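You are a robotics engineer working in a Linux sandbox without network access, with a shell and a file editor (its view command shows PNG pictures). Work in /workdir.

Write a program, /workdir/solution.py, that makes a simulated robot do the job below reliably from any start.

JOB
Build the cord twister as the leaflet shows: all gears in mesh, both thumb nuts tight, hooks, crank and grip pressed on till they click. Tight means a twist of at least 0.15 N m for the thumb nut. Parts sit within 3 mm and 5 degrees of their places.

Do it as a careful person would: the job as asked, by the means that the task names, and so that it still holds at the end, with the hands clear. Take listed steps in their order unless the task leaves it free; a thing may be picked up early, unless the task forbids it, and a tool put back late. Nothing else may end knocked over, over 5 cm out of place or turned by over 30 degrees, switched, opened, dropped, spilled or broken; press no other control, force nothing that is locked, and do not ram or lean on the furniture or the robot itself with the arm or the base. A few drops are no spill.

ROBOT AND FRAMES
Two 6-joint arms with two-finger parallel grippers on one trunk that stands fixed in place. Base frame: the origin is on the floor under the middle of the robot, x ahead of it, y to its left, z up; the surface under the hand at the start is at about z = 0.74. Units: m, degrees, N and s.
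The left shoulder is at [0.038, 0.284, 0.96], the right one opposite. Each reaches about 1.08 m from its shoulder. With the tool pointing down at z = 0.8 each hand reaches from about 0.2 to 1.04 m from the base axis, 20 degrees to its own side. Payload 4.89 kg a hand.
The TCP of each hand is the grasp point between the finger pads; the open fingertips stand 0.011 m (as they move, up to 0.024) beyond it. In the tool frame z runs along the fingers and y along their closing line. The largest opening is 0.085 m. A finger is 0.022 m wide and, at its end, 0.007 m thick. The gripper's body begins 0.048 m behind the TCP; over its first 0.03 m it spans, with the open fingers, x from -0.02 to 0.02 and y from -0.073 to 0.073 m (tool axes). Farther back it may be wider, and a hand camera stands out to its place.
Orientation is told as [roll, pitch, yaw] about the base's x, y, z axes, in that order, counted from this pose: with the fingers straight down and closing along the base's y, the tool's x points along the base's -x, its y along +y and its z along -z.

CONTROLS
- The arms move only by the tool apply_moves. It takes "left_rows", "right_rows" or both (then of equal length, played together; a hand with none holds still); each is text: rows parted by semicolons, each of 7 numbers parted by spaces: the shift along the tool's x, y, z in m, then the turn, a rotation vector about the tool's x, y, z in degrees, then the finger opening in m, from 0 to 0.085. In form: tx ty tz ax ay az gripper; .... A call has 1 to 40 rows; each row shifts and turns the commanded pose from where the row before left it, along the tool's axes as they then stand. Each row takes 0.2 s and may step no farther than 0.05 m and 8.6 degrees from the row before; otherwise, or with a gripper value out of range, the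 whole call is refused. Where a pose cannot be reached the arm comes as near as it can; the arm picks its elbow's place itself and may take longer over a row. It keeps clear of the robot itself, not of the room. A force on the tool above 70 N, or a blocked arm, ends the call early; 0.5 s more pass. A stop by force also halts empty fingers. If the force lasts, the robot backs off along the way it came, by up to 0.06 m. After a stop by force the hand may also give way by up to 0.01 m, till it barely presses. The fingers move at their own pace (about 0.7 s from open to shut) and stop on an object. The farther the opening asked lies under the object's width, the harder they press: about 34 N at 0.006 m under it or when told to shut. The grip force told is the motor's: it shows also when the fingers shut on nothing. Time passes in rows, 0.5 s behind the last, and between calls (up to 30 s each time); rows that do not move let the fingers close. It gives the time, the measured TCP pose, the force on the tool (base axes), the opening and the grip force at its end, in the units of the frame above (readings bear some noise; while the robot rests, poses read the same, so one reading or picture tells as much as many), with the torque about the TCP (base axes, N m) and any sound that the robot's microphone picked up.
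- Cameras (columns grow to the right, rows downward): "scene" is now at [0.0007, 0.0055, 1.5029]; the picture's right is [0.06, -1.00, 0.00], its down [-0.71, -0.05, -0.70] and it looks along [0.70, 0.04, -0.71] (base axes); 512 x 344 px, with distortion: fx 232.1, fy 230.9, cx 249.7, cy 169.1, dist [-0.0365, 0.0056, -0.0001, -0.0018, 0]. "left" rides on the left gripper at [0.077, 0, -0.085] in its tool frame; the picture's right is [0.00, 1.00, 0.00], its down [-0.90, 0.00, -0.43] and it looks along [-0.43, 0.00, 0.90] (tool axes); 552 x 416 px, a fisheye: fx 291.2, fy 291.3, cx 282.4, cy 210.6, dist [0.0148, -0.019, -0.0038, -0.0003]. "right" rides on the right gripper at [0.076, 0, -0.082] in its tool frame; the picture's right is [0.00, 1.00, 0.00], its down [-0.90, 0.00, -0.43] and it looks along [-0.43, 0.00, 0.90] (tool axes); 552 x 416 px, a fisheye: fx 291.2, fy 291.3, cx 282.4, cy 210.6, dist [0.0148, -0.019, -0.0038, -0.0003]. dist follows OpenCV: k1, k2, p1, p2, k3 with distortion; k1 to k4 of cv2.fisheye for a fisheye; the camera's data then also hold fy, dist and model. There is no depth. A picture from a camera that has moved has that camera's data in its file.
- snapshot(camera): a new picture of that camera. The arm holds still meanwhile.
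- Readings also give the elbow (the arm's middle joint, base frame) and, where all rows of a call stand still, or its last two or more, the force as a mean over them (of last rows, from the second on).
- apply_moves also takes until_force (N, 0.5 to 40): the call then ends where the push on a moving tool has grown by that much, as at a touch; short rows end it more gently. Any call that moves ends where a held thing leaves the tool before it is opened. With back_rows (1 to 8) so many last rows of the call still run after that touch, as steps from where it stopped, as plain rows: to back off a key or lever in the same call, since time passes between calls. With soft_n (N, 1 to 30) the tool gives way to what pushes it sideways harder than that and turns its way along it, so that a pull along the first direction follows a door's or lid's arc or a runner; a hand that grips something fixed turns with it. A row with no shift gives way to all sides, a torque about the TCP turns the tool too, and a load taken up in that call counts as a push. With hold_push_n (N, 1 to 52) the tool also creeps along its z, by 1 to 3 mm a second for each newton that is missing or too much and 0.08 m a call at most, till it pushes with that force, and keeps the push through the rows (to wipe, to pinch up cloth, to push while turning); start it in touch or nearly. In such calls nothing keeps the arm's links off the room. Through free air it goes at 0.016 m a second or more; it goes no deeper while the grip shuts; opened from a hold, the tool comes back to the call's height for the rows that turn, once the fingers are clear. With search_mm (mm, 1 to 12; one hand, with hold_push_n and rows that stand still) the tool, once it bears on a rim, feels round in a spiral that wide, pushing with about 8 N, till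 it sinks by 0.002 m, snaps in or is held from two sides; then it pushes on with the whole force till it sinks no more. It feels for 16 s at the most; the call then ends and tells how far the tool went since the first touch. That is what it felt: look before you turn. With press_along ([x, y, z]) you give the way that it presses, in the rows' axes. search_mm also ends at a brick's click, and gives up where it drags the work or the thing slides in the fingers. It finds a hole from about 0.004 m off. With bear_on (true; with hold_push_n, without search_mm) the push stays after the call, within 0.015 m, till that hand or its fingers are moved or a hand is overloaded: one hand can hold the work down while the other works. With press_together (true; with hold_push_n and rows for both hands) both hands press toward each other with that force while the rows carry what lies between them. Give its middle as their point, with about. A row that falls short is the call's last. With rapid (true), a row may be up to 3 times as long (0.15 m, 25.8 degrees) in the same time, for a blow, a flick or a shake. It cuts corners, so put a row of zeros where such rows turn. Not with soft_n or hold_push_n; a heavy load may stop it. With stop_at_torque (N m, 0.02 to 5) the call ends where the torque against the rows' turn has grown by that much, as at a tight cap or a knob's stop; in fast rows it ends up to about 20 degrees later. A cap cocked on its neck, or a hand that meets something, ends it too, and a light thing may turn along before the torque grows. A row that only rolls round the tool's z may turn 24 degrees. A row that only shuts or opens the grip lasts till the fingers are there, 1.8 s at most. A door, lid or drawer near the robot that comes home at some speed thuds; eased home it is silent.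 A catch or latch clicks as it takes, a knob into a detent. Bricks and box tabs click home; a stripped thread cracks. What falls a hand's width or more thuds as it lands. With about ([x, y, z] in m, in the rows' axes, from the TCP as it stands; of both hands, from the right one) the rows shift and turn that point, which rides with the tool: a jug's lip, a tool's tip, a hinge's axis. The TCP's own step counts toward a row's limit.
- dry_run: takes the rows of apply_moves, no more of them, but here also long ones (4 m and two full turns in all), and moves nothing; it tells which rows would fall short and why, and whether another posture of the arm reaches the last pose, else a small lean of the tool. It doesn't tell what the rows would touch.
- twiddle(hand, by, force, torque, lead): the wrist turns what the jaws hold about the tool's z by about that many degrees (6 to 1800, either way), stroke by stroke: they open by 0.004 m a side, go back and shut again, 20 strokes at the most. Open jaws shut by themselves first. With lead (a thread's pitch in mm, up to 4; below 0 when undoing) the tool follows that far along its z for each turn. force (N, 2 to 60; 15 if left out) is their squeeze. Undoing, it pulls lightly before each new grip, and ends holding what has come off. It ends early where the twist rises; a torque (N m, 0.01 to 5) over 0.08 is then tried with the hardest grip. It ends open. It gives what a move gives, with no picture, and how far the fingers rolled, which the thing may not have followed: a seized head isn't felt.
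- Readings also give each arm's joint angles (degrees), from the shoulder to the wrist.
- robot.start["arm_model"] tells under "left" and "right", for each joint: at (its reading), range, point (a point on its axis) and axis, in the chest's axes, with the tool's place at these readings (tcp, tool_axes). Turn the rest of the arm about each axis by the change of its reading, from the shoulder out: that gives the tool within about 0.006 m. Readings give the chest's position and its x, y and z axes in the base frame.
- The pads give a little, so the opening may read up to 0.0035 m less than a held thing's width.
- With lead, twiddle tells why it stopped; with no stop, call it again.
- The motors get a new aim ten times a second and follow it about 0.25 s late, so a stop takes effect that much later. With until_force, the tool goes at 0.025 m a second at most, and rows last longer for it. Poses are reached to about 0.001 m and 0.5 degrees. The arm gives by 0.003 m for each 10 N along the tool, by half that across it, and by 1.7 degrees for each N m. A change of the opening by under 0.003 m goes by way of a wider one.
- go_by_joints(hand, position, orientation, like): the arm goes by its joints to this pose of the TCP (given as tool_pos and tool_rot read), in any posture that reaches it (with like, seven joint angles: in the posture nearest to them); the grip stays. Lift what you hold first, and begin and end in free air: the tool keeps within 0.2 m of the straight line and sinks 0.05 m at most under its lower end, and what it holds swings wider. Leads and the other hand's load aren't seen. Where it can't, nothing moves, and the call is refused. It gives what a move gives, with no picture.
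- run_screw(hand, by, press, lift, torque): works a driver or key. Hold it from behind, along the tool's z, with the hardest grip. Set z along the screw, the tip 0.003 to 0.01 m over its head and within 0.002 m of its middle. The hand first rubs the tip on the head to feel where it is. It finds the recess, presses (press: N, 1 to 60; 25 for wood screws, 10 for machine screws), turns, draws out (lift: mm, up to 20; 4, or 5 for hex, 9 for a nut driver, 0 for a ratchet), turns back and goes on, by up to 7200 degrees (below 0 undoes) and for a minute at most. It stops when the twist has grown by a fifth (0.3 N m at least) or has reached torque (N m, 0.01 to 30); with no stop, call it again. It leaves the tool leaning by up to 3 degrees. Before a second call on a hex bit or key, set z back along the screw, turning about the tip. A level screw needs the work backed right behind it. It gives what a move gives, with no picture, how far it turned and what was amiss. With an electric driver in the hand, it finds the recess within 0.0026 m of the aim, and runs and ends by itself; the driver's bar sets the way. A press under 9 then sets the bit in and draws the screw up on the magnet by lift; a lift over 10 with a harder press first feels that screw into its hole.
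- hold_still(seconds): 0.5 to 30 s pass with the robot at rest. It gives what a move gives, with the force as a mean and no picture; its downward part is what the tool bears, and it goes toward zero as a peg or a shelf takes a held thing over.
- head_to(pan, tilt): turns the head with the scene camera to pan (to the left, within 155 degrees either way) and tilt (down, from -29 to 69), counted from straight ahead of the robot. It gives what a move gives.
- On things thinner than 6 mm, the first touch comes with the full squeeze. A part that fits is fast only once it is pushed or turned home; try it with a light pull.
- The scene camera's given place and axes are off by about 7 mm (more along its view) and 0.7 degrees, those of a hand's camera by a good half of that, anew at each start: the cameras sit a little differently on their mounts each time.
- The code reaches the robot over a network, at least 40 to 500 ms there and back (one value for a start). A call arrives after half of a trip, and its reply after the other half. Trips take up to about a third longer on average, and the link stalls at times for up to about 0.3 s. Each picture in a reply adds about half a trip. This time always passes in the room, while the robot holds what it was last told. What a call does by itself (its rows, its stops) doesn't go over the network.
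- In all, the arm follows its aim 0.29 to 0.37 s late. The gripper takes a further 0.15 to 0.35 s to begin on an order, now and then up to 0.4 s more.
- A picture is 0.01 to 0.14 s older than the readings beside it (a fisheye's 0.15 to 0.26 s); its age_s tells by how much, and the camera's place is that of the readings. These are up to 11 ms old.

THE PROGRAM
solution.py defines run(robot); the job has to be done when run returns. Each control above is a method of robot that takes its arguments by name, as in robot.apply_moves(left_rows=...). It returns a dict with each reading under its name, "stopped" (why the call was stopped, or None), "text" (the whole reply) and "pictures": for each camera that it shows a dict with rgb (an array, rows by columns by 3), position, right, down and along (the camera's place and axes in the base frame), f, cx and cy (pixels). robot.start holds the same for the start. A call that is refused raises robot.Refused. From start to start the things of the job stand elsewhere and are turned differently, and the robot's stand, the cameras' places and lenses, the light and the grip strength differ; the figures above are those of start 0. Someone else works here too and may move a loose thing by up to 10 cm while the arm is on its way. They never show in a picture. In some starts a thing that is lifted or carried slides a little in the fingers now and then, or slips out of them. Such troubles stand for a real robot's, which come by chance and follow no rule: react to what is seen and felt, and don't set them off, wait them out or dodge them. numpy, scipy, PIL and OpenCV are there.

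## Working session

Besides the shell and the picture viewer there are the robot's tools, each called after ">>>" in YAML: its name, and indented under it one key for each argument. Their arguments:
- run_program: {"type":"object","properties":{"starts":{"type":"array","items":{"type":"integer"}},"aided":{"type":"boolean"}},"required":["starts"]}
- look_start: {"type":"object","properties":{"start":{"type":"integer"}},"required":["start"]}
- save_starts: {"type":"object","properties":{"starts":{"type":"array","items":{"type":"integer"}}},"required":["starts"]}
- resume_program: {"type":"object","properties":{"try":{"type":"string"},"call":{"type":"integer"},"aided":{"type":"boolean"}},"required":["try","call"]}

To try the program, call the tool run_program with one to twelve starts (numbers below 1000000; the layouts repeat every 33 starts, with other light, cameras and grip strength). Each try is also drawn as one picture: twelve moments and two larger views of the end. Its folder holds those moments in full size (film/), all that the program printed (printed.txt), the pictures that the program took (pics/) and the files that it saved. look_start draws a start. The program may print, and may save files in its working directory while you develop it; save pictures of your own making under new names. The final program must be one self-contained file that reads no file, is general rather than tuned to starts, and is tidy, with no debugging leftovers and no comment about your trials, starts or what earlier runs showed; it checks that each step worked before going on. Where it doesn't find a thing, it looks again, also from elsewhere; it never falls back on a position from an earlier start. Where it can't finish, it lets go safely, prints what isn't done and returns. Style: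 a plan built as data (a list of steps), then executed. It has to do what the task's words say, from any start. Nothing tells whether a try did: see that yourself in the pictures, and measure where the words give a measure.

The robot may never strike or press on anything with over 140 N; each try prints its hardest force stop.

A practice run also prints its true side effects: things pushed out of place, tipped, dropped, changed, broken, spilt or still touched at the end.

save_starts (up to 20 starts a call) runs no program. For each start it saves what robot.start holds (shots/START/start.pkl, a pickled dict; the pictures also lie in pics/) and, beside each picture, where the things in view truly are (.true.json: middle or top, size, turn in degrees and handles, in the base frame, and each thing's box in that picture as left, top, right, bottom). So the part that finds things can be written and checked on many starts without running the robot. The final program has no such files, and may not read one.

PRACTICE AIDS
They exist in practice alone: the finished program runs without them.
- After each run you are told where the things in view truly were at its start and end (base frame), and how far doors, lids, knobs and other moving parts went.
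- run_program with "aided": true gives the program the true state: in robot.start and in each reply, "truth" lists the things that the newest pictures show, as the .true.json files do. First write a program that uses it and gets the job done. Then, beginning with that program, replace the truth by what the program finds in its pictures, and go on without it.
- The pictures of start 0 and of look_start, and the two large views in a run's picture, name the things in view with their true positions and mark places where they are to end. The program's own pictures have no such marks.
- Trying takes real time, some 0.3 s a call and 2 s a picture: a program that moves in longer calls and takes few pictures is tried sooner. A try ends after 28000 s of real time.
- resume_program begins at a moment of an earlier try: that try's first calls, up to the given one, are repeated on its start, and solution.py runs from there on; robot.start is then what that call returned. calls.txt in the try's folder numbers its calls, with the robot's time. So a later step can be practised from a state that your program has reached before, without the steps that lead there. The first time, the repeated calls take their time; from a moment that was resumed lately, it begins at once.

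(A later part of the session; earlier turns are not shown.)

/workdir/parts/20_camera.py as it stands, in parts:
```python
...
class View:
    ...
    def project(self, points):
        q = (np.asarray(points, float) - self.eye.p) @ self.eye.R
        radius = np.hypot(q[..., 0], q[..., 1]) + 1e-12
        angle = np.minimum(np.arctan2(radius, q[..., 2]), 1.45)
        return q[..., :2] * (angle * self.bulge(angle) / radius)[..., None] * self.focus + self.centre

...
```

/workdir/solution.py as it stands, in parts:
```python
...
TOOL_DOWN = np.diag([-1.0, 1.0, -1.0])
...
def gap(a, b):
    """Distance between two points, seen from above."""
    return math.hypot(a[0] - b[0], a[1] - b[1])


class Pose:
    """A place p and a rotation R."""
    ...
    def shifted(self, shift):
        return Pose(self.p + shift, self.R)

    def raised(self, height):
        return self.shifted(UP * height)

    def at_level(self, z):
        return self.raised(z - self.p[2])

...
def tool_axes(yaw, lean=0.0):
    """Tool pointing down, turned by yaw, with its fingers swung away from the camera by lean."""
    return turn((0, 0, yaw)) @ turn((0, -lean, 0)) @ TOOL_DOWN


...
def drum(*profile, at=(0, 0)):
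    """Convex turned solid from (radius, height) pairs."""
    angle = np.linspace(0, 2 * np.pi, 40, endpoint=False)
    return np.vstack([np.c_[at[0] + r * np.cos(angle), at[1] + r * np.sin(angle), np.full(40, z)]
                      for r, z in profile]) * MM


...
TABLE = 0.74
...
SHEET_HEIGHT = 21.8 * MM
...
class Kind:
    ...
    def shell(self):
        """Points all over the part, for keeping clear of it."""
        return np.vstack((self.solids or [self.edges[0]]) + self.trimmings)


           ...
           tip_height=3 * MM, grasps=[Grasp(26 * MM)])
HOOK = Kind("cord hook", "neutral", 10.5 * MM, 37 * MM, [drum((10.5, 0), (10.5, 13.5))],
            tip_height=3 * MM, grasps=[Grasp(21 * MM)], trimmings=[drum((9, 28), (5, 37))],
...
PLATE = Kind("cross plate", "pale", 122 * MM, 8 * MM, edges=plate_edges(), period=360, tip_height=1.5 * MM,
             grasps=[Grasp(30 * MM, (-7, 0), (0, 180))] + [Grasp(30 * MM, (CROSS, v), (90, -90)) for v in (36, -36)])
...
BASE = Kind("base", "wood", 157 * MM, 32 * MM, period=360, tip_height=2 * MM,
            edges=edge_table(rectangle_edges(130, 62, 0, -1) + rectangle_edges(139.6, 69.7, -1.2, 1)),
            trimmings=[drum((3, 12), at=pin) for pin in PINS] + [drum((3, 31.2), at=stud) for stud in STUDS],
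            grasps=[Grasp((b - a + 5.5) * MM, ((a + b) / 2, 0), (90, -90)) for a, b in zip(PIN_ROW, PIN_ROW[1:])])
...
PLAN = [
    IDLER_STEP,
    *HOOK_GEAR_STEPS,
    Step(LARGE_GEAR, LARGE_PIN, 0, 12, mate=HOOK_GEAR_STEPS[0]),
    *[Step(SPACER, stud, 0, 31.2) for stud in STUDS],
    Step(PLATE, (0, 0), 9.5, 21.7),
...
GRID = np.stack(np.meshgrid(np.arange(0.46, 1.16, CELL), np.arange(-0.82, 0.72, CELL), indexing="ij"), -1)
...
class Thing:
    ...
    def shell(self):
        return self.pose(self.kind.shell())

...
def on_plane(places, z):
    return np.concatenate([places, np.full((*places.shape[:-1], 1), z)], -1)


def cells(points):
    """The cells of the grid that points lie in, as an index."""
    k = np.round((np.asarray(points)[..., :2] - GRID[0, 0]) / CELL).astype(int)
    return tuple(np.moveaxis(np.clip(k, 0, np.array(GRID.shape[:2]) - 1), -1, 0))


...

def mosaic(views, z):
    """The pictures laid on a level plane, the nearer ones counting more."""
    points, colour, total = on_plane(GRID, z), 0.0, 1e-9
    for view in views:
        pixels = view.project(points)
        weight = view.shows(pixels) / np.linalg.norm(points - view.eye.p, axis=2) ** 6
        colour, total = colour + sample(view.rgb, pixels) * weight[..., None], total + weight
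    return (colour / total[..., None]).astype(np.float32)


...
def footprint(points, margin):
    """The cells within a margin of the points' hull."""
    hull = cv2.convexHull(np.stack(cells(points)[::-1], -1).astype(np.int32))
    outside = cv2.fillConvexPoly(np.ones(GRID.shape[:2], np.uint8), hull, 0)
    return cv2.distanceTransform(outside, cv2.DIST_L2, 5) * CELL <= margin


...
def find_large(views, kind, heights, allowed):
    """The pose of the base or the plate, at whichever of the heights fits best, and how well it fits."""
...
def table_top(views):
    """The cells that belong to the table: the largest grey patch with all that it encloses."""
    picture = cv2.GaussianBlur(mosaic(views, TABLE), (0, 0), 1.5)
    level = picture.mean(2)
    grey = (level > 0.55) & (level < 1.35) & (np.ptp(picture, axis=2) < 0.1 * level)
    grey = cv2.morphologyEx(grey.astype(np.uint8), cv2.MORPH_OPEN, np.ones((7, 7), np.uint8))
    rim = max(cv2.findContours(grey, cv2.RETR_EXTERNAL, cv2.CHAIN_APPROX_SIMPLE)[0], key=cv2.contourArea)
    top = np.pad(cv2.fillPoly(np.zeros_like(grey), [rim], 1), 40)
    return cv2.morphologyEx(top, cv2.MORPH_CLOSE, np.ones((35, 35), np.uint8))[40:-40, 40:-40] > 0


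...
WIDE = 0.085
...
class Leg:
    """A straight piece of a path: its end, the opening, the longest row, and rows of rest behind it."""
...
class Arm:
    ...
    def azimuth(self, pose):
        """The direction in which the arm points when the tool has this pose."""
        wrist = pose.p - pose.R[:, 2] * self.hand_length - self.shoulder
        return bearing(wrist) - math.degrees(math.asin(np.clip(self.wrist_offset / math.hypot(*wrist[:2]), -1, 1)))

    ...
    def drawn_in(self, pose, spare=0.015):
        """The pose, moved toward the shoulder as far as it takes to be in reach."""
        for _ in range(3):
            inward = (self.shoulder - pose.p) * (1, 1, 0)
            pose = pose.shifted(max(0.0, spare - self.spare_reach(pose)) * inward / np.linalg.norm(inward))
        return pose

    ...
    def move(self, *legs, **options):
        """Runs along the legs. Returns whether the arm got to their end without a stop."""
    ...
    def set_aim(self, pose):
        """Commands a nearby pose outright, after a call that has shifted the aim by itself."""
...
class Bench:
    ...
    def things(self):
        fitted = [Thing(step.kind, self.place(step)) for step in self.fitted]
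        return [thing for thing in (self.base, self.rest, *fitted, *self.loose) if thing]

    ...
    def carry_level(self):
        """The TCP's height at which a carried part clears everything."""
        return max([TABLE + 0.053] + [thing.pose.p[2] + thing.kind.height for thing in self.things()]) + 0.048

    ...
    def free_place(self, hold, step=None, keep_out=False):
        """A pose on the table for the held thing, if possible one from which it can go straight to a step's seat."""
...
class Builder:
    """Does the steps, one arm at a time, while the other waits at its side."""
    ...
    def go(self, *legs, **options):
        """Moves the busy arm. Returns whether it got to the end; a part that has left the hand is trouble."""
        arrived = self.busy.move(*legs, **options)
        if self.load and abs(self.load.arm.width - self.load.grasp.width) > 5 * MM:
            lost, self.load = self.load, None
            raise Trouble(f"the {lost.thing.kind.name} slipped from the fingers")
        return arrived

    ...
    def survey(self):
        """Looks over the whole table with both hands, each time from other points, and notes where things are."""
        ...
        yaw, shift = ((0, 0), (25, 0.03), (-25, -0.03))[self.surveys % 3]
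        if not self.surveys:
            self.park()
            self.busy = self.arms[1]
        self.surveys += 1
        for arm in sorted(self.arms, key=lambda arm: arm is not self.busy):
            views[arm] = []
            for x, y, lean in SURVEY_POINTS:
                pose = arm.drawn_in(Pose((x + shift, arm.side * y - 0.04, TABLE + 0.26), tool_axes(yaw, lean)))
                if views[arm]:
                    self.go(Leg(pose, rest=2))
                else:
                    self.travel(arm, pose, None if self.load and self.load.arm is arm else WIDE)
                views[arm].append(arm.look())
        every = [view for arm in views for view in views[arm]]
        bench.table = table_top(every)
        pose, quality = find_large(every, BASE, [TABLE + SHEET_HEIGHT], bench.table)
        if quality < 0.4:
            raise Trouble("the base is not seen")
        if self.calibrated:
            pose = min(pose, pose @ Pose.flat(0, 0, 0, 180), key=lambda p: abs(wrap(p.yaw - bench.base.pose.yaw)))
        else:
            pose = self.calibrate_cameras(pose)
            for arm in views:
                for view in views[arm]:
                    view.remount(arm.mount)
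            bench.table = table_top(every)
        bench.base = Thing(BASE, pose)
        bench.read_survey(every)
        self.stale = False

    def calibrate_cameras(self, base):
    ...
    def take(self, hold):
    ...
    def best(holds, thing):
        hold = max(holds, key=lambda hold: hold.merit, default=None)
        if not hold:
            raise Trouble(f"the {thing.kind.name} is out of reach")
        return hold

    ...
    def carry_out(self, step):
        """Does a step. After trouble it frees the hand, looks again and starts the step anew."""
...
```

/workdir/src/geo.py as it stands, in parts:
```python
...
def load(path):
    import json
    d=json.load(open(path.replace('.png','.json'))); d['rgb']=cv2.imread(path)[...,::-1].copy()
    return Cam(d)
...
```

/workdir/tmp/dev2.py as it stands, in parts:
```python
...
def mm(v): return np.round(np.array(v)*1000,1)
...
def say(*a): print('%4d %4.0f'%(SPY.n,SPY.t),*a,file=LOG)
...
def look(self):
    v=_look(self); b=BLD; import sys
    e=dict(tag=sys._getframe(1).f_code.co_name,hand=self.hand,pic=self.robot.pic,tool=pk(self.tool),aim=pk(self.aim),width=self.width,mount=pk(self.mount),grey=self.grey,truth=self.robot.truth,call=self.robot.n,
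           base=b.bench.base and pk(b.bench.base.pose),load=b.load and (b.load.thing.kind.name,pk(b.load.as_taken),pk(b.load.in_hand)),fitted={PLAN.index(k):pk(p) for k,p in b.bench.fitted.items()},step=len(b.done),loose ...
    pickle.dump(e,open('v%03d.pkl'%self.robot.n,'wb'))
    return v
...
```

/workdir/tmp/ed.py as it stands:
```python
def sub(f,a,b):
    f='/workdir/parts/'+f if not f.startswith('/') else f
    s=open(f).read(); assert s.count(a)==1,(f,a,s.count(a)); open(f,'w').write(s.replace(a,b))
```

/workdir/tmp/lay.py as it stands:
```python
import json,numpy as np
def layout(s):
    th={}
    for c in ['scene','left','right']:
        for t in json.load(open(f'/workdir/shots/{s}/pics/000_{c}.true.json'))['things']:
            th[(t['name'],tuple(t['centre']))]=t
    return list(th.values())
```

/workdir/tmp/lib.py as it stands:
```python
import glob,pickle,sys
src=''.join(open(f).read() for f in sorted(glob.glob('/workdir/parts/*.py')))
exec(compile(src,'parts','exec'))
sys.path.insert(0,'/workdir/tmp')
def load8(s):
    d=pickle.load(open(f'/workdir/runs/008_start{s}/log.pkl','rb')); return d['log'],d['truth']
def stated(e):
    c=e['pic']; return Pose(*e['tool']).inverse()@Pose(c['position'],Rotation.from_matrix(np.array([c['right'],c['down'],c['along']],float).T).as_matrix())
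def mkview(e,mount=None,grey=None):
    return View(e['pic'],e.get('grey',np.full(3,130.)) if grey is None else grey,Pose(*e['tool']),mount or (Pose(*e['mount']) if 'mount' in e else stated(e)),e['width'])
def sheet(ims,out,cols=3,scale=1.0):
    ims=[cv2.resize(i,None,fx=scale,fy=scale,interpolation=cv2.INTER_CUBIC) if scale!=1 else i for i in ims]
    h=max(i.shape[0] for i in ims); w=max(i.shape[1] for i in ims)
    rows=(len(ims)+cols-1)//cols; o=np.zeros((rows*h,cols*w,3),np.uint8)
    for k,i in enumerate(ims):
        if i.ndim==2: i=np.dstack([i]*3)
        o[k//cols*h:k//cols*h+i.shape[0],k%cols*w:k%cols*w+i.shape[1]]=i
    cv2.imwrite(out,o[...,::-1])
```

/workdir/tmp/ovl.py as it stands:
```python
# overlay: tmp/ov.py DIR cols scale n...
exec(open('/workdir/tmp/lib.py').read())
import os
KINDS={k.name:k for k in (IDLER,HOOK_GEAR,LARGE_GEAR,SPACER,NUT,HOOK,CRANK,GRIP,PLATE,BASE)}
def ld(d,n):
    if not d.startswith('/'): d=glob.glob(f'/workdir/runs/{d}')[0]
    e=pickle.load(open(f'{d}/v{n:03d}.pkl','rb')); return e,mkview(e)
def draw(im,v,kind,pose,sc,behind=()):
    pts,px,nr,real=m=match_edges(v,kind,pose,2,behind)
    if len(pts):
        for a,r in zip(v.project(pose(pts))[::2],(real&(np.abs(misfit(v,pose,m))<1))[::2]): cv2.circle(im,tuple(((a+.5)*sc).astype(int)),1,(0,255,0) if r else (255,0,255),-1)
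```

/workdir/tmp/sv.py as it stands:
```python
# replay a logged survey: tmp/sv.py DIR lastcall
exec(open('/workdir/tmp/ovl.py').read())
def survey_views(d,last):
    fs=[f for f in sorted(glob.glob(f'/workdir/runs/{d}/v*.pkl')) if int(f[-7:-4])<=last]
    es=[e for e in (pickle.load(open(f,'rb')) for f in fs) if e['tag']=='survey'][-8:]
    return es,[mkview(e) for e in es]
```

View /workdir/tmp/m.png

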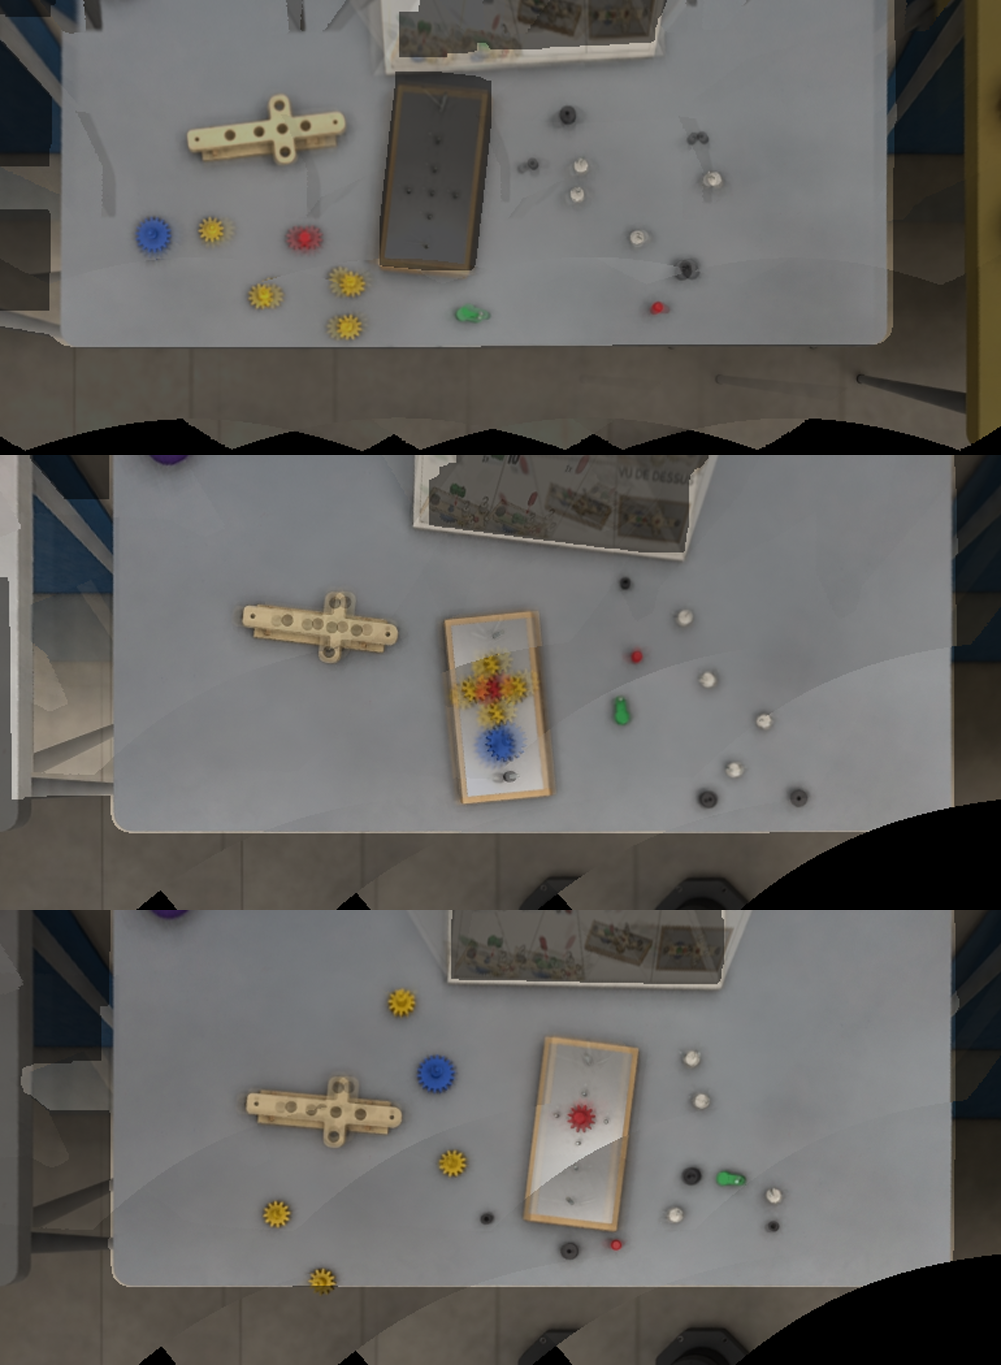

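```bash
cd /workdir; cp -r parts tmp/parts_013; cat tmp/ed.py; cat > tmp/e1.py <<'E'
from ed import sub
sub('35_survey','''def mosaic(views, z):
    """The pictures laid on a level plane, the nearer ones counting more."""
    points, colour, total = on_plane(GRID, z), 0.0, 1e-9''','''def mosaic(views, z, unseen=1.0):
    """The pictures laid on a level plane, the nearer ones counting more."""
    points, colour, total = on_plane(GRID, z), unseen * 1e-9, 1e-9''')
sub('35_survey','mosaic(views, TABLE), (0, 0), 1.5)','mosaic(views, TABLE, unseen=0.0), (0, 0), 1.5)')
sub('60_build','tool_axes(yaw, lean)))\n                if views[arm]','tool_axes(arm.side * yaw, lean)))\n                if views[arm]')
sub('60_build','''        bench.table = table_top(every)
        pose, quality = find_large(every, BASE, [TABLE + SHEET_HEIGHT], bench.table)
''','''        pose, quality = find_large(every, BASE, [TABLE + SHEET_HEIGHT], footprint(GRID[table_top(every)], 0))
''')
sub('60_build','''            bench.table = table_top(every)
        bench.base = Thing(BASE, pose)
''','''        bench.base = Thing(BASE, pose)
        top = table_top(every)
        bench.table = top | footprint(bench.base.shell(), 0.02) & footprint(GRID[top], 0)
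''')
sub('15_parts','[drum((10.5, 0), (10.5, 13.5))],','[drum((9.3, 0), (10.4, 1.2), (10.4, 13.5))],')
E
cd tmp; python3 e1.py; cd ..; cat > tmp/exp_drop.py <<'E'

# ---- drop experiment
def _run(robot):
    b=Builder(robot); seed=int(abs(robot.start['left_tool_pos'][0])*1e4); rng=np.random.default_rng(seed)
    b.survey(); nfit=NFIT[int(round(abs(robot.start['head pan, tilt'][0])*10))%len(NFIT)] if 0 else None
    key=round(robot.start['left_tool_pos'][0],4); nfit=NFIT.get(key,0); say('NFIT',nfit)
    for step in PLAN[:nfit]: b.carry_out(step)
    bench=b.bench; things=list(bench.loose); rng.shuffle(things); things.sort(key=lambda t:t.kind is PLATE); onbase=0
    for thing in things:
        try:
            holds=[h for h in bench.holds(thing,thing.kind.grasps[:1],[0]) if h.merit>0]
            if not holds: continue
            hold=b.best(holds,thing); arm=hold.arm; b.take(hold)
            if onbase<3 and rng.random()<(0.5 if nfit else 0.25) or thing.kind is PLATE:
                target=bench.base.pose((rng.uniform(-.11,.11),rng.uniform(-.05,.05),0)); onbase+=1
            else:
                target=bench.free_place(hold,keep_out=footprint(thing.shell(),.05)|~footprint(np.array([(.68,-.5),(.68,.45),(.95,.45),(.95,-.5)]),0)).p
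            level=bench.carry_level(); b.go(Leg(arm.aim.at_level(level),step=.02,rest=1))
            d=(target-arm.aim.p)*(1,1,0); L=np.linalg.norm(d); d/=L; step=rng.choice([.045,.022])
            pre=max(0.001,L-step*3); b.load=None
            arm.move(Leg(arm.aim.shifted(d*pre),step=step),Leg(arm.aim.shifted(d*(pre+4*step)),hold.grasp.width+.012,step=step,rest=3))
            arm.set_aim(arm.drawn_in(arm.aim.raised(.08))); arm.look()
            c=[t for t in robot.truth if t['name']==thing.kind.name and not any(gap(t['centre'],o.pose.p)<.004 and o.kind is thing.kind for o in bench.things())]
            if not c: say('DROP',thing.kind.name,'not seen'); continue
            t=min(c,key=lambda t:gap(t['centre'],target)); P=np.array(t['centre'])
            say('DROP',thing.kind.name,'step',step,'target',mm(target),'at',mm(P),'tilt',t['tilt'],t['foot_top_z'],'onbase',bool(footprint(bench.base.shell(),0)[cells(P)]))
            bench.loose.append(Thing(thing.kind,Pose((P[0],P[1],max(TABLE,t['foot_top_z'][0])))))
            if t['tilt']>3 or t['foot_top_z'][0]>.745 or rng.random()<.25:
                arm.opening=WIDE
                for k,yaw in enumerate((-120,-40,40,120)):
                    axes=tool_axes(arm.azimuth(Pose(P,TOOL_DOWN))+yaw)
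                    pose=Pose(P-axes@(arm.mount.p+.21*np.array([-.42,0,.907])),axes)
                    pose=arm.drawn_in(pose.at_level(max(pose.p[2],bench.carry_level())))
                    b.go(Leg(pose,rest=2)); inspect_(arm)
                say('INSPECT',thing.kind.name,mm(P))
        except Trouble as t: say('skip',t); b.load=None
    bench.fitted=dict(bench.fitted); b.survey()
def inspect_(arm): arm.look()
E
python3 - <<'E'
import pickle
d={}
for s,n in ((0,0),(5,0),(8,3),(11,8),(13,9),(14,0)):
    d[round(pickle.load(open(f'/workdir/shots/{s}/start.pkl','rb'))['left_tool_pos'][0],4)]=n
open('/workdir/tmp/exp_drop.py','a').write(f'NFIT={d}\n'); print(d)
E
cat parts/*.py tmp/dev2.py tmp/exp_drop.py > solution.py; python3 -m py_compile solution.py; cd tmp; OMP_NUM_THREADS=1 python3 mock.py 12
```

```text
def sub(f,a,b):
    f='/workdir/parts/'+f if not f.startswith('/') else f
    s=open(f).read(); assert s.count(a)==1,(f,a,s.count(a)); open(f,'w').write(s.replace(a,b))
{0.6496: 0, 0.5502: 0, 0.5229: 3, 0.6434: 8, 0.6577: 9, 0.5304: 0}
The cord twister is built.
== 12: on 17 picks 21 shots 95 calls 433 sim 1160 base moved [-0.12  0.01] cpu 40 []Traceback (most recent call last):
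  File "/workdir/tmp/e1.py", line 2, in <module>
    sub('35_survey','''def mosaic(views, z):
    ~~~^^^^^^^^^^^^^^^^^^^^^^^^^^^^^^^^^^^^^
        """The pictures laid on a level plane, the nearer ones counting more."""
        ^^^^^^^^^^^^^^^^^^^^^^^^^^^^^^^^^^^^^^^^^^^^^^^^^^^^^^^^^^^^^^^^^^^^^^^^
        points, colour, total = on_plane(GRID, z), 0.0, 1e-9''','''def mosaic(views, z, unseen=1.0):
        ^^^^^^^^^^^^^^^^^^^^^^^^^^^^^^^^^^^^^^^^^^^^^^^^^^^^^^^^^^^^^^^^^^^^^^^^^^^^^^^^^^^^^^^^^^^^
        """The pictures laid on a level plane, the nearer ones counting more."""
        ^^^^^^^^^^^^^^^^^^^^^^^^^^^^^^^^^^^^^^^^^^^^^^^^^^^^^^^^^^^^^^^^^^^^^^^^
        points, colour, total = on_plane(GRID, z), unseen * 1e-9, 1e-9''')
        ^^^^^^^^^^^^^^^^^^^^^^^^^^^^^^^^^^^^^^^^^^^^^^^^^^^^^^^^^^^^^^^^^^
  File "/workdir/tmp/ed.py", line 3, in sub
    s=open(f).read(); assert s.count(a)==1,(f,a,s.count(a)); open(f,'w').write(s.replace(a,b))
      ~~~~^^^
FileNotFoundError: [Errno 2] No such file or directory: '/workdir/parts/35_survey'
```

```bash
cd /workdir; cat > tmp/ed.py <<'E'
import glob
def sub(f,a,b):
    f=glob.glob('/workdir/parts/'+f+'*')[0] if not f.startswith('/') else f
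    s=open(f).read(); assert s.count(a)==1,(f,a,s.count(a)); open(f,'w').write(s.replace(a,b))
E
cd tmp; python3 e1.py && OMP_NUM_THREADS=1 python3 mock.py 12; cd ..; cat parts/*.py tmp/dev2.py tmp/exp_drop.py > solution.py; python3 -m py_compile solution.py
```

```text
The cord twister is built.
== 12: on 17 picks 21 shots 95 calls 433 sim 1160 base moved [-0.12  0.01] cpu 51 []
```

>>> run_program:
  starts: [0,5,8,11,13,14]
  aided: true

```text
start 0: the program ran to its end; ended at 551 s after 309 calls; force stops 0; side effects: none; picture: runs/014_start0/film.png
truly, at the start (base frame, m): twister base middle [0.778, -0.05, 0.766], turned -90.0 degrees; idler gear middle [0.625, -0.071, 0.751], turned -89.0 degrees; large gear middle [0.764, 0.203, 0.755], turned -148.0 degrees; hook gear middle [0.679, 0.322, 0.755], turned -61.0 degrees; hook gear middle [0.651, 0.41, 0.755], turned 126.0 degrees; hook gear middle [0.642, 0.251, 0.755], turned 79.0 degrees; hook gear middle [0.76, 0.35, 0.755], turned -83.0 degrees; spacer middle [0.877, -0.082, 0.745], turned -123.0 degrees; spacer middle [0.824, -0.404, 0.745], turned 31.0 degrees; cross plate middle [0.912, 0.259, 0.76], turned -94.0 degrees; thumb nut middle [0.736, -0.347, 0.747], turned 175.0 degrees; thumb nut middle [0.796, -0.313, 0.747], turned -22.0 degrees; cord hook middle [0.745, 0.127, 0.759], turned 96.0 degrees; cord hook middle [0.642, -0.216, 0.759], turned -179.0 degrees; cord hook middle [0.77, -0.243, 0.759], turned 151.0 degrees; crank middle [0.917, -0.239, 0.75], turned -26.0 degrees
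truly, at the end (base frame, m): twister base middle [0.778, -0.05, 0.766], turned -90.0 degrees; idler gear middle [0.678, -0.018, 0.751], turned -81.0 degrees; large gear middle [0.806, 0.281, 0.759], turned -124.0 degrees; hook gear middle [0.722, 0.169, 0.752], turned 49.0 degrees; hook gear middle [0.728, 0.393, 0.755], turned 128.0 degrees; hook gear middle [0.762, 0.281, 0.755], turned 71.0 degrees; hook gear middle [0.735, 0.001, 0.777], turned -86.0 degrees; spacer middle [0.89, -0.172, 0.745], turned -115.0 degrees; spacer middle [0.849, -0.356, 0.745], turned 19.0 degrees; cross plate middle [0.834, 0.069, 0.766], turned -87.0 degrees; thumb nut middle [0.769, -0.348, 0.747], turned 174.0 degrees; thumb nut middle [0.815, -0.373, 0.747], turned 142.0 degrees; cord hook middle [0.749, 0.032, 0.781], turned 99.0 degrees; cord hook middle [0.748, -0.12, 0.781], turned 176.0 degrees; cord hook middle [0.945, -0.052, 0.759], turned 150.0 degrees; cord hook middle [0.81, -0.224, 0.759], turned 44.0 degrees

start 5: the program ran to its end; ended at 563 s after 265 calls; force stops 0; side effects: none; picture: runs/014_start5/film.png
truly, at the start (base frame, m): twister base middle [0.827, -0.17, 0.766], turned 162.0 degrees; idler gear middle [0.592, 0.273, 0.751], turned -159.0 degrees; large gear middle [0.698, 0.015, 0.755], turned -89.0 degrees; hook gear middle [0.742, 0.325, 0.755], turned -13.0 degrees; hook gear middle [0.703, 0.138, 0.755], turned -100.0 degrees; hook gear middle [0.626, -0.093, 0.755], turned 137.0 degrees; hook gear middle [0.801, 0.107, 0.755], turned -13.0 degrees; spacer middle [0.615, -0.249, 0.745], turned 147.0 degrees; spacer middle [0.844, -0.329, 0.745], turned -128.0 degrees; cross plate middle [0.932, 0.15,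 0.76], turned -89.0 degrees; thumb nut middle [0.773, -0.332, 0.747], turned 95.0 degrees; thumb nut middle [0.855, -0.632, 0.747], turned 5.0 degrees; cord hook middle [0.813, -0.414, 0.759], turned -112.0 degrees; cord hook middle [0.749, -0.62, 0.759], turned 1.0 degrees; cord hook middle [0.721, -0.445, 0.759], turned 1.0 degrees; cord hook middle [0.665, -0.584, 0.759], turned 168.0 degrees
truly, at the end (base frame, m): twister base middle [0.827, -0.17, 0.766], turned 162.0 degrees; idler gear middle [0.656, 0.193, 0.751], turned -134.0 degrees; large gear middle [0.769, 0.074, 0.755], turned -89.0 degrees; hook gear middle [0.75, 0.302, 0.755], turned -3.0 degrees; hook gear middle [0.724, 0.142, 0.755], turned -100.0 degrees; hook gear middle [0.693, -0.053, 0.755], turned 137.0 degrees; hook gear middle [0.85, 0.318, 0.752], turned -5.0 degrees; spacer middle [0.705, -0.097, 0.766], turned 166.0 degrees; spacer middle [0.773, -0.317, 0.745], turned -127.0 degrees; cross plate middle [0.932, 0.15, 0.76], turned -89.0 degrees; thumb nut middle [0.78, -0.383, 0.747], turned 101.0 degrees; thumb nut middle [0.857, -0.466, 0.747], turned 16.0 degrees; cord hook middle [0.83, -0.398, 0.759], turned -107.0 degrees; cord hook middle [0.779, -0.502, 0.759], turned 15.0 degrees; cord hook middle [0.722, -0.445, 0.759], turned -2.0 degrees; cord hook middle [0.689, -0.368, 0.751], turned 169.0 degrees

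start 8: the program ran to its end; ended at 613 s after 342 calls; force stops 0; side effects: none; picture: runs/014_start8/film.png
truly, at the start (base frame, m): twister base middle [0.844, -0.059, 0.766], turned -96.0 degrees; idler gear middle [0.612, -0.098, 0.751], turned 142.0 degrees; large gear middle [0.624, 0.109, 0.755], turned 168.0 degrees; hook gear middle [0.708, 0.137, 0.755], turned 146.0 degrees; hook gear middle [0.795, 0.295, 0.755], turned 151.0 degrees; hook gear middle [0.661, 0.257, 0.755], turned -36.0 degrees; hook gear middle [0.697, 0.395, 0.755], turned 145.0 degrees; spacer middle [0.747, -0.351, 0.745], turned 44.0 degrees; spacer middle [0.708, -0.115, 0.745], turned 153.0 degrees; cross plate middle [0.919, 0.255, 0.76], turned -89.0 degrees; thumb nut middle [0.714, -0.042, 0.747], turned -176.0 degrees; thumb nut middle [0.73, -0.558, 0.747], turned 126.0 degrees; cord hook middle [0.681, -0.368, 0.759], turned -18.0 degrees; cord hook middle [0.939, -0.362, 0.759], turned 110.0 degrees; cord hook middle [0.832, -0.404, 0.759], turned -5.0 degrees; cord hook middle [0.997, -0.188, 0.759], turned -56.0 degrees
truly, at the end (base frame, m): twister base middle [0.844, -0.059, 0.766], turned -96.0 degrees; idler gear middle [0.841, -0.084, 0.773], turned 138.0 degrees; large gear middle [0.708, 0.155, 0.755], turned 168.0 degrees; hook gear middle [0.845, -0.048, 0.777], turned 165.0 degrees; hook gear middle [0.798, 0.192, 0.755], turned 150.0 degrees; hook gear middle [0.837, -0.12, 0.777], turned -165.0 degrees; hook gear middle [0.775, 0.448, 0.755], turned 139.0 degrees; spacer middle [0.809, -0.329, 0.745], turned 57.0 degrees; spacer middle [0.801, -0.107, 0.767], turned 158.0 degrees; cross plate middle [0.87, 0.119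, 0.76], turned -83.0 degrees; thumb nut middle [0.809, -0.02, 0.769], turned -166.0 degrees; thumb nut middle [0.707, -0.432, 0.747], turned -67.0 degrees; cord hook middle [0.733, -0.207, 0.751], turned 59.0 degrees; cord hook middle [0.923, -0.266, 0.751], turned 140.0 degrees; cord hook middle [0.822, -0.409, 0.751], turned 142.0 degrees; cord hook middle [0.997, -0.188, 0.759], turned -56.0 degrees

start 11: the program ran to its end; ended at 565 s after 331 calls; force stops 0; side effects: none; picture: runs/014_start11/film.png
truly, at the start (base frame, m): twister base middle [0.778, -0.189, 0.766], turned -81.0 degrees; idler gear middle [0.594, -0.316, 0.751], turned -105.0 degrees; large gear middle [0.921, -0.221, 0.755], turned 165.0 degrees; hook gear middle [0.796, 0.062, 0.755], turned 97.0 degrees; hook gear middle [0.638, 0.231, 0.755], turned -102.0 degrees; hook gear middle [0.645, -0.09, 0.755], turned -12.0 degrees; hook gear middle [0.705, 0.257, 0.755], turned 15.0 degrees; spacer middle [0.726, -0.434, 0.745], turned 25.0 degrees; spacer middle [0.644, -0.165, 0.745], turned -85.0 degrees; cross plate middle [0.948, 0.099, 0.76], turned -93.0 degrees; thumb nut middle [0.883, -0.492, 0.747], turned 137.0 degrees; thumb nut middle [0.823, -0.388, 0.747], turned 115.0 degrees; cord hook middle [0.73, -0.67, 0.759], turned -146.0 degrees; cord hook middle [0.922, -0.338, 0.759], turned -67.0 degrees; cord hook middle [0.658, -0.396, 0.759], turned -134.0 degrees; cord hook middle [0.77, -0.43, 0.759], turned -118.0 degrees
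truly, at the end (base frame, m): twister base middle [0.777, -0.189, 0.766], turned -81.0 degrees; idler gear middle [0.781, -0.214, 0.773], turned -97.0 degrees; large gear middle [0.769, -0.134, 0.777], turned -151.0 degrees; hook gear middle [0.787, -0.249, 0.777], turned 10.0 degrees; hook gear middle [0.817, -0.208, 0.777], turned -141.0 degrees; hook gear middle [0.776, -0.178, 0.777], turned 39.0 degrees; hook gear middle [0.746, -0.219, 0.777], turned -170.0 degrees; spacer middle [0.794, -0.295, 0.767], turned 37.0 degrees; spacer middle [0.76, -0.084, 0.767], turned -21.0 degrees; cross plate middle [0.948, 0.099, 0.76], turned -93.0 degrees; thumb nut middle [0.774, -0.486, 0.747], turned -75.0 degrees; thumb nut middle [0.813, -0.252, 0.773], turned 108.0 degrees; cord hook middle [0.778, -0.422, 0.75], turned -62.0 degrees; cord hook middle [0.871, -0.371, 0.759], turned -60.0 degrees; cord hook middle [0.759, -0.392, 0.759], turned -147.0 degrees; cord hook middle [0.774, -0.398, 0.75], turned 168.0 degrees

start 13: the program ran to its end; ended at 674 s after 367 calls; force stops 0; side effects: none; picture: runs/014_start13/film.png
truly, at the start (base frame, m): twister base middle [0.778, 0.0, 0.766], turned -90.0 degrees; idler gear middle [0.654, 0.115, 0.751], turned 75.0 degrees; large gear middle [0.649, 0.197, 0.755], turned 73.0 degrees; hook gear middle [0.635, -0.056, 0.755], turned 130.0 degrees; hook gear middle [0.736, 0.212, 0.755], turned 110.0 degrees; hook gear middle [0.727, 0.327, 0.755], turned 27.0 degrees; hook gear middle [0.629, 0.379, 0.755], turned 108.0 degrees; spacer middle [0.84, -0.235, 0.745], turned 35.0 degrees; spacer middle [0.794, -0.228, 0.745], turned 65.0 degrees; cross plate middle [0.881, 0.3,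 0.76], turned -96.0 degrees; thumb nut middle [0.631, -0.229, 0.747], turned 11.0 degrees; thumb nut middle [0.793, -0.464, 0.747], turned 7.0 degrees; cord hook middle [0.913, -0.05, 0.759], turned -22.0 degrees; cord hook middle [0.669, -0.351, 0.759], turned -101.0 degrees; cord hook middle [0.851, -0.37, 0.759], turned -141.0 degrees; cord hook middle [0.614, -0.399, 0.759], turned 145.0 degrees
truly, at the end (base frame, m): twister base middle [0.778, 0.001, 0.766], turned -90.0 degrees; idler gear middle [0.778, -0.024, 0.773], turned 62.0 degrees; large gear middle [0.778, 0.057, 0.777], turned 172.0 degrees; hook gear middle [0.778, 0.012, 0.777], turned 163.0 degrees; hook gear middle [0.778, -0.06, 0.777], turned 44.0 degrees; hook gear middle [0.814, -0.024, 0.777], turned 13.0 degrees; hook gear middle [0.742, -0.024, 0.777], turned -76.0 degrees; cross plate middle [0.778, 0.001, 0.775], turned -90.0 degrees; thumb nut middle [0.826, 0.024, 0.769], turned -155.0 degrees; thumb nut middle [0.845, -0.489, 0.747], turned -54.0 degrees; cord hook middle [0.913, -0.05, 0.759], turned -22.0 degrees; cord hook middle [0.764, -0.335, 0.751], turned -46.0 degrees; cord hook middle [0.849, -0.222, 0.751], turned 140.0 degrees; cord hook middle [0.704, -0.405, 0.751], turned 0.0 degrees; crank middle [0.814, -0.389, 0.747], turned 165.0 degrees; crank grip middle [0.792, -0.187, 0.749], turned -174.0 degrees

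start 14: the program ran to its end; ended at 545 s after 277 calls; force stops 0; side effects: none; picture: runs/014_start14/film.png
truly, at the start (base frame, m): twister base middle [0.782, -0.075, 0.766], turned -93.0 degrees; idler gear middle [0.677, 0.151, 0.751], turned 146.0 degrees; large gear middle [0.731, 0.259, 0.755], turned -107.0 degrees; hook gear middle [0.645, -0.001, 0.755], turned 10.0 degrees; hook gear middle [0.655, 0.371, 0.755], turned 127.0 degrees; hook gear middle [0.969, 0.014, 0.755], turned -150.0 degrees; hook gear middle [0.752, 0.385, 0.755], turned 28.0 degrees; spacer middle [0.647, -0.076, 0.745], turned 8.0 degrees; spacer middle [0.933, -0.41, 0.745], turned 115.0 degrees; cross plate middle [0.88, 0.249, 0.76], turned -84.0 degrees; thumb nut middle [0.639, -0.334, 0.747], turned -144.0 degrees; thumb nut middle [0.841, -0.355, 0.747], turned 56.0 degrees; cord hook middle [0.901, -0.283, 0.759], turned -116.0 degrees; cord hook middle [0.767, -0.281, 0.759], turned 88.0 degrees; cord hook middle [0.968, -0.069, 0.759], turned -119.0 degrees; cord hook middle [0.934, -0.195, 0.759], turned 29.0 degrees
truly, at the end (base frame, m): twister base middle [0.782, -0.075, 0.766], turned -93.0 degrees; idler gear middle [0.742, 0.233, 0.751], turned 146.0 degrees; large gear middle [0.774, 0.178, 0.755], turned -102.0 degrees; hook gear middle [0.767, 0.321, 0.752], turned -48.0 degrees; hook gear middle [0.714, 0.313, 0.755], turned 136.0 degrees; hook gear middle [0.969, 0.014, 0.755], turned -150.0 degrees; hook gear middle [0.769, 0.086, 0.755], turned 8.0 degrees; spacer middle [0.622, -0.131, 0.745], turned 28.0 degrees; spacer middle [0.916, -0.406, 0.745], turned 121.0 degrees; cross plate middle [0.827, -0.001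, 0.774], turned -83.0 degrees; thumb nut middle [0.787, -0.331, 0.747], turned -17.0 degrees; thumb nut middle [0.83, -0.359, 0.747], turned 43.0 degrees; cord hook middle [0.836, -0.06, 0.781], turned -120.0 degrees; cord hook middle [0.754, -0.312, 0.759], turned 79.0 degrees; cord hook middle [0.968, -0.069, 0.759], turned -119.0 degrees; cord hook middle [0.889, -0.165, 0.751], turned -103.0 degrees
```

```bash
cd /workdir/runs; for s in 0 5 8 11 13 14; do echo "== $s"; grep -E "DROP|skip|INSPECT|Trace|Error" 014_start$s/log.txt | awk '/INSPECT/{printf " I%s",$1; next} {sub(/target \[[^]]*\]/,""); printf "\n%s",$0}' | tr -s ' ' | sed 's/ DROP//; s/onbase False//; s/step 0.0/v/' | cut -c1-120; echo; done
```

```text
== 0

 58 112 cord hook v45 at [ 748. -120. 781.] tilt 0 [0.762, 0.799] onbase True I66
 76 145 hook gear v22 at [769. 279. 755.] tilt 0 [0.74, 0.77] 
 88 166 crank not seen
 93 176 skip the idler gear is not where it was
 103 194 hook gear v45 at [728. 393. 755.] tilt 0 [0.74, 0.77] 
 113 210 hook gear v45 at [735. 1. 777.] tilt 0 [0.762, 0.792] onbase True I121
 133 247 cord hook v45 at [749. 32. 781.] tilt 0 [0.762, 0.799] onbase True I141
 151 281 thumb nut v45 at [ 770. -348. 747.] tilt 0 [0.74, 0.754]  I159
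 171 316 large gear v45 at [806. 281. 759.] tilt 9 [0.738, 0.781]  I179
 191 352 spacer v45 at [ 849. -356. 745.] tilt 0 [0.74, 0.749] 
 201 368 cord hook v45 at [ 810. -224. 759.] tilt 0 [0.74, 0.777] 
 211 383 spacer v22 at [ 890. -172. 745.] tilt 0 [0.74, 0.749] 
 223 403 hook gear v22 at [722. 169. 752.] tilt 129 [0.72, 0.783]  I231
 243 439 thumb nut v45 at [ 815. -373. 747.] tilt 180 [0.74, 0.754]  I251
 263 478 crank grip v22 at [760. 111. 749.] tilt 93 [0.738, 0.76]  I271
 281 508 cross plate v45 at [834. 69. 766.] tilt 0 [0.762, 0.77] onbase True I289

== 5

 58 134 hook gear v45 at [693. -53. 755.] tilt 0 [0.74, 0.77] 
 70 160 cord hook v22 at [ 693. -368. 751.] tilt 90 [0.736, 0.765]  I78
 88 201 crank not seen
 100 224 idler gear v45 at [656. 193. 751.] tilt 0 [0.74, 0.763] 
 112 249 cord hook v45 at [ 830. -398. 759.] tilt 0 [0.74, 0.777] 
 124 275 hook gear v45 at [750. 302. 755.] tilt 0 [0.74, 0.77] 
 131 289 skip the fingers met something over the cord hook
 143 315 spacer v45 at [705. -97. 766.] tilt 0 [0.761, 0.77] onbase True I151
 161 353 hook gear v45 at [724. 142. 755.] tilt 0 [0.74, 0.77] 
 173 377 thumb nut v45 at [ 780. -383. 747.] tilt 0 [0.74, 0.754] 
 183 397 thumb nut v22 at [ 857. -466. 747.] tilt 180 [0.74, 0.754]  I191
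 201 437 cord hook v22 at [ 779. -502. 759.] tilt 0 [0.74, 0.777] 
 213 461 hook gear v22 at [850. 318. 752.] tilt 129 [0.721, 0.782]  I221
 233 504 spacer v22 at [ 773. -317. 745.] tilt 0 [0.74, 0.75] 
 245 528 large gear v22 at [769. 74. 755.] tilt 0 [0.74, 0.77] 

== 8

 122 225 cord hook v45 at [ 822. -409. 751.] tilt 90 [0.737, 0.764]  I130
 142 261 large gear v45 at [708. 155. 755.] tilt 0 [0.74, 0.77]  I150
 160 294 thumb nut v45 at [809. -20. 769.] tilt 0 [0.762, 0.776] onbase True I168
 178 326 spacer v45 at [ 801. -107. 767.] tilt 0 [0.762, 0.771] onbase True I186
 198 362 cord hook v45 at [ 733. -207. 751.] tilt 90 [0.738, 0.763]  I206
 216 395 spacer v22 at [ 809. -329. 745.] tilt 0 [0.74, 0.749] 
 226 410 crank grip not seen
 238 430 hook gear v22 at [775. 448. 755.] tilt 0 [0.74, 0.77]  I246
 258 468 cord hook v22 at [ 923. -266. 751.] tilt 90 [0.736, 0.765]  I266
 276 502 thumb nut v22 at [ 707. -432. 747.] tilt 180 [0.74, 0.754]  I284
 296 538 hook gear v22 at [798. 192. 755.] tilt 0 [0.74, 0.77]  I304
 314 572 cross plate v45 at [870. 119. 760.] tilt 7 [0.739, 0.781]  I322

== 11

 216 377 thumb nut v45 at [ 813. -252. 773.] tilt 51 [0.755, 0.792] onbase True I224
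 227 397 skip the crank grip is not where it was
 237 414 crank not seen
 247 430 cord hook v22 at [ 759. -392. 759.] tilt 0 [0.74, 0.777] 
 257 445 cord hook v22 at [ 871. -371. 759.] tilt 0 [0.74, 0.777] 
 267 460 cord hook v22 at [ 775. -399. 751.] tilt 90 [0.736, 0.765]  I275
 285 491 thumb nut v22 at [ 774. -486. 747.] tilt 0 [0.74, 0.754]  I293
 303 524 cord hook v22 at [ 778. -422. 750.] tilt 90 [0.739, 0.762]  I311

== 13

 227 420 cord hook v22 at [ 849. -222. 751.] tilt 90 [0.737, 0.764]  I235
 245 451 crank grip v45 at [ 792. -187. 749.] tilt 87 [0.736, 0.761]  I253
 263 486 cord hook v45 at [ 775. -412. 751.] tilt 90 [0.736, 0.765]  I271
 281 520 crank v22 at [ 814. -389. 747.] tilt 167 [0.732, 0.761]  I289
 299 554 cord hook v22 at [ 764. -335. 751.] tilt 90 [0.737, 0.764]  I307
 319 595 thumb nut v22 at [826. 24. 769.] tilt 180 [0.762, 0.776] onbase True I327
 339 631 thumb nut v22 at [ 845. -489. 747.] tilt 180 [0.74, 0.754]  I347

== 14

 58 122 large gear v22 at [774. 178. 755.] tilt 0 [0.74, 0.77] 
 70 144 thumb nut v45 at [ 786. -330. 747.] tilt 180 [0.74, 0.754]  I78
 88 180 spacer v45 at [ 916. -406. 745.] tilt 0 [0.74, 0.749] 
 98 198 crank grip not seen
 107 217 skip the fingers did not close on the spacer
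 119 241 cord hook v45 at [ 889. -165. 751.] tilt 90 [0.736, 0.765]  I127
 139 281 hook gear v22 at [714. 313. 755.] tilt 0 [0.74, 0.77] 
 149 301 hook gear v22 at [769. 86. 755.] tilt 0 [0.74, 0.77]  I157
 167 338 idler gear v22 at [742. 233. 751.] tilt 0 [0.74, 0.763]  I175
 187 378 cord hook v45 at [ 754. -312. 759.] tilt 0 [0.74, 0.777] 
 197 396 cord hook v45 at [836. -60. 781.] tilt 0 [0.762, 0.799] onbase True I205
 217 438 hook gear v45 at [767. 321. 752.] tilt 129 [0.72, 0.783]  I225
 237 477 thumb nut v45 at [ 830. -359. 747.] tilt 0 [0.74, 0.754] 
 249 500 cross plate v45 at [827. -1. 774.] tilt 9 [0.751, 0.797] onbase True I257
```

```bash
cd /workdir; cat > tmp/ds.py <<'E'
exec(open('/workdir/tmp/sv.py').read())
import re
def cases():
    out=[]
    for d in sorted(glob.glob('/workdir/runs/014_start*')):
        L=open(d+'/log.txt').read().split('\n')
        for i,l in enumerate(L):
            if 'INSPECT' in l:
                n=int(l.split()[0]); m=[x for x in L[:i] if 'DROP' in x][-1]
                name=re.search(r'DROP (.*) step',m).group(1); P=np.array(re.search(r' at \[(.*?)\]',m).group(1).split(),float)/1000
                out.append(dict(d=d,n=n,kind=KINDS[name],P=P,tilt=int(re.search(r'tilt (\d+)',m).group(1)),id=d.split('start')[1]+':%d'%n))
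    return out
def cviews(c):
    r=[ld(c['d'],c['n']-k) for k in (6,4,2,0)]; return [x[0] for x in r],[x[1] for x in r]
def crop(e,v,P,h=36,sc=2.5,im=None):
    im=cv2.resize(e['pic']['rgb'],None,fx=sc,fy=sc,interpolation=cv2.INTER_CUBIC) if im is None else im
    x,y=(v.project(P)*sc).astype(int); H=int(h*sc); im=cv2.copyMakeBorder(im,H,H,H,H,0); x=np.clip(x,0,im.shape[1]-2*H); y=np.clip(y,0,im.shape[0]-2*H)
    return np.ascontiguousarray(im[y:y+2*H,x:x+2*H][::-1,::-1])
E
cat > tmp/d1.py <<'E'
exec(open('/workdir/tmp/ds.py').read())
want='0:66 0:179 0:231 0:251 0:271 5:78 5:151 8:130 8:168 8:186 11:224 11:275 13:253 13:289 13:327 14:205 14:127 0:159'.split()
ims=[]
for c in cases():
    if c['id'] in want:
        es,vs=cviews(c)
        for e,v in zip(es,vs):
            i=crop(e,v,c['P'],40,2); cv2.putText(i,c['id']+' %d'%c['tilt'],(2,12),0,.4,(0,255,0)); ims.append(i)
sheet(ims,'/workdir/tmp/m.png',12)
E
python3 tmp/d1.py
```

```text
(no output)
```

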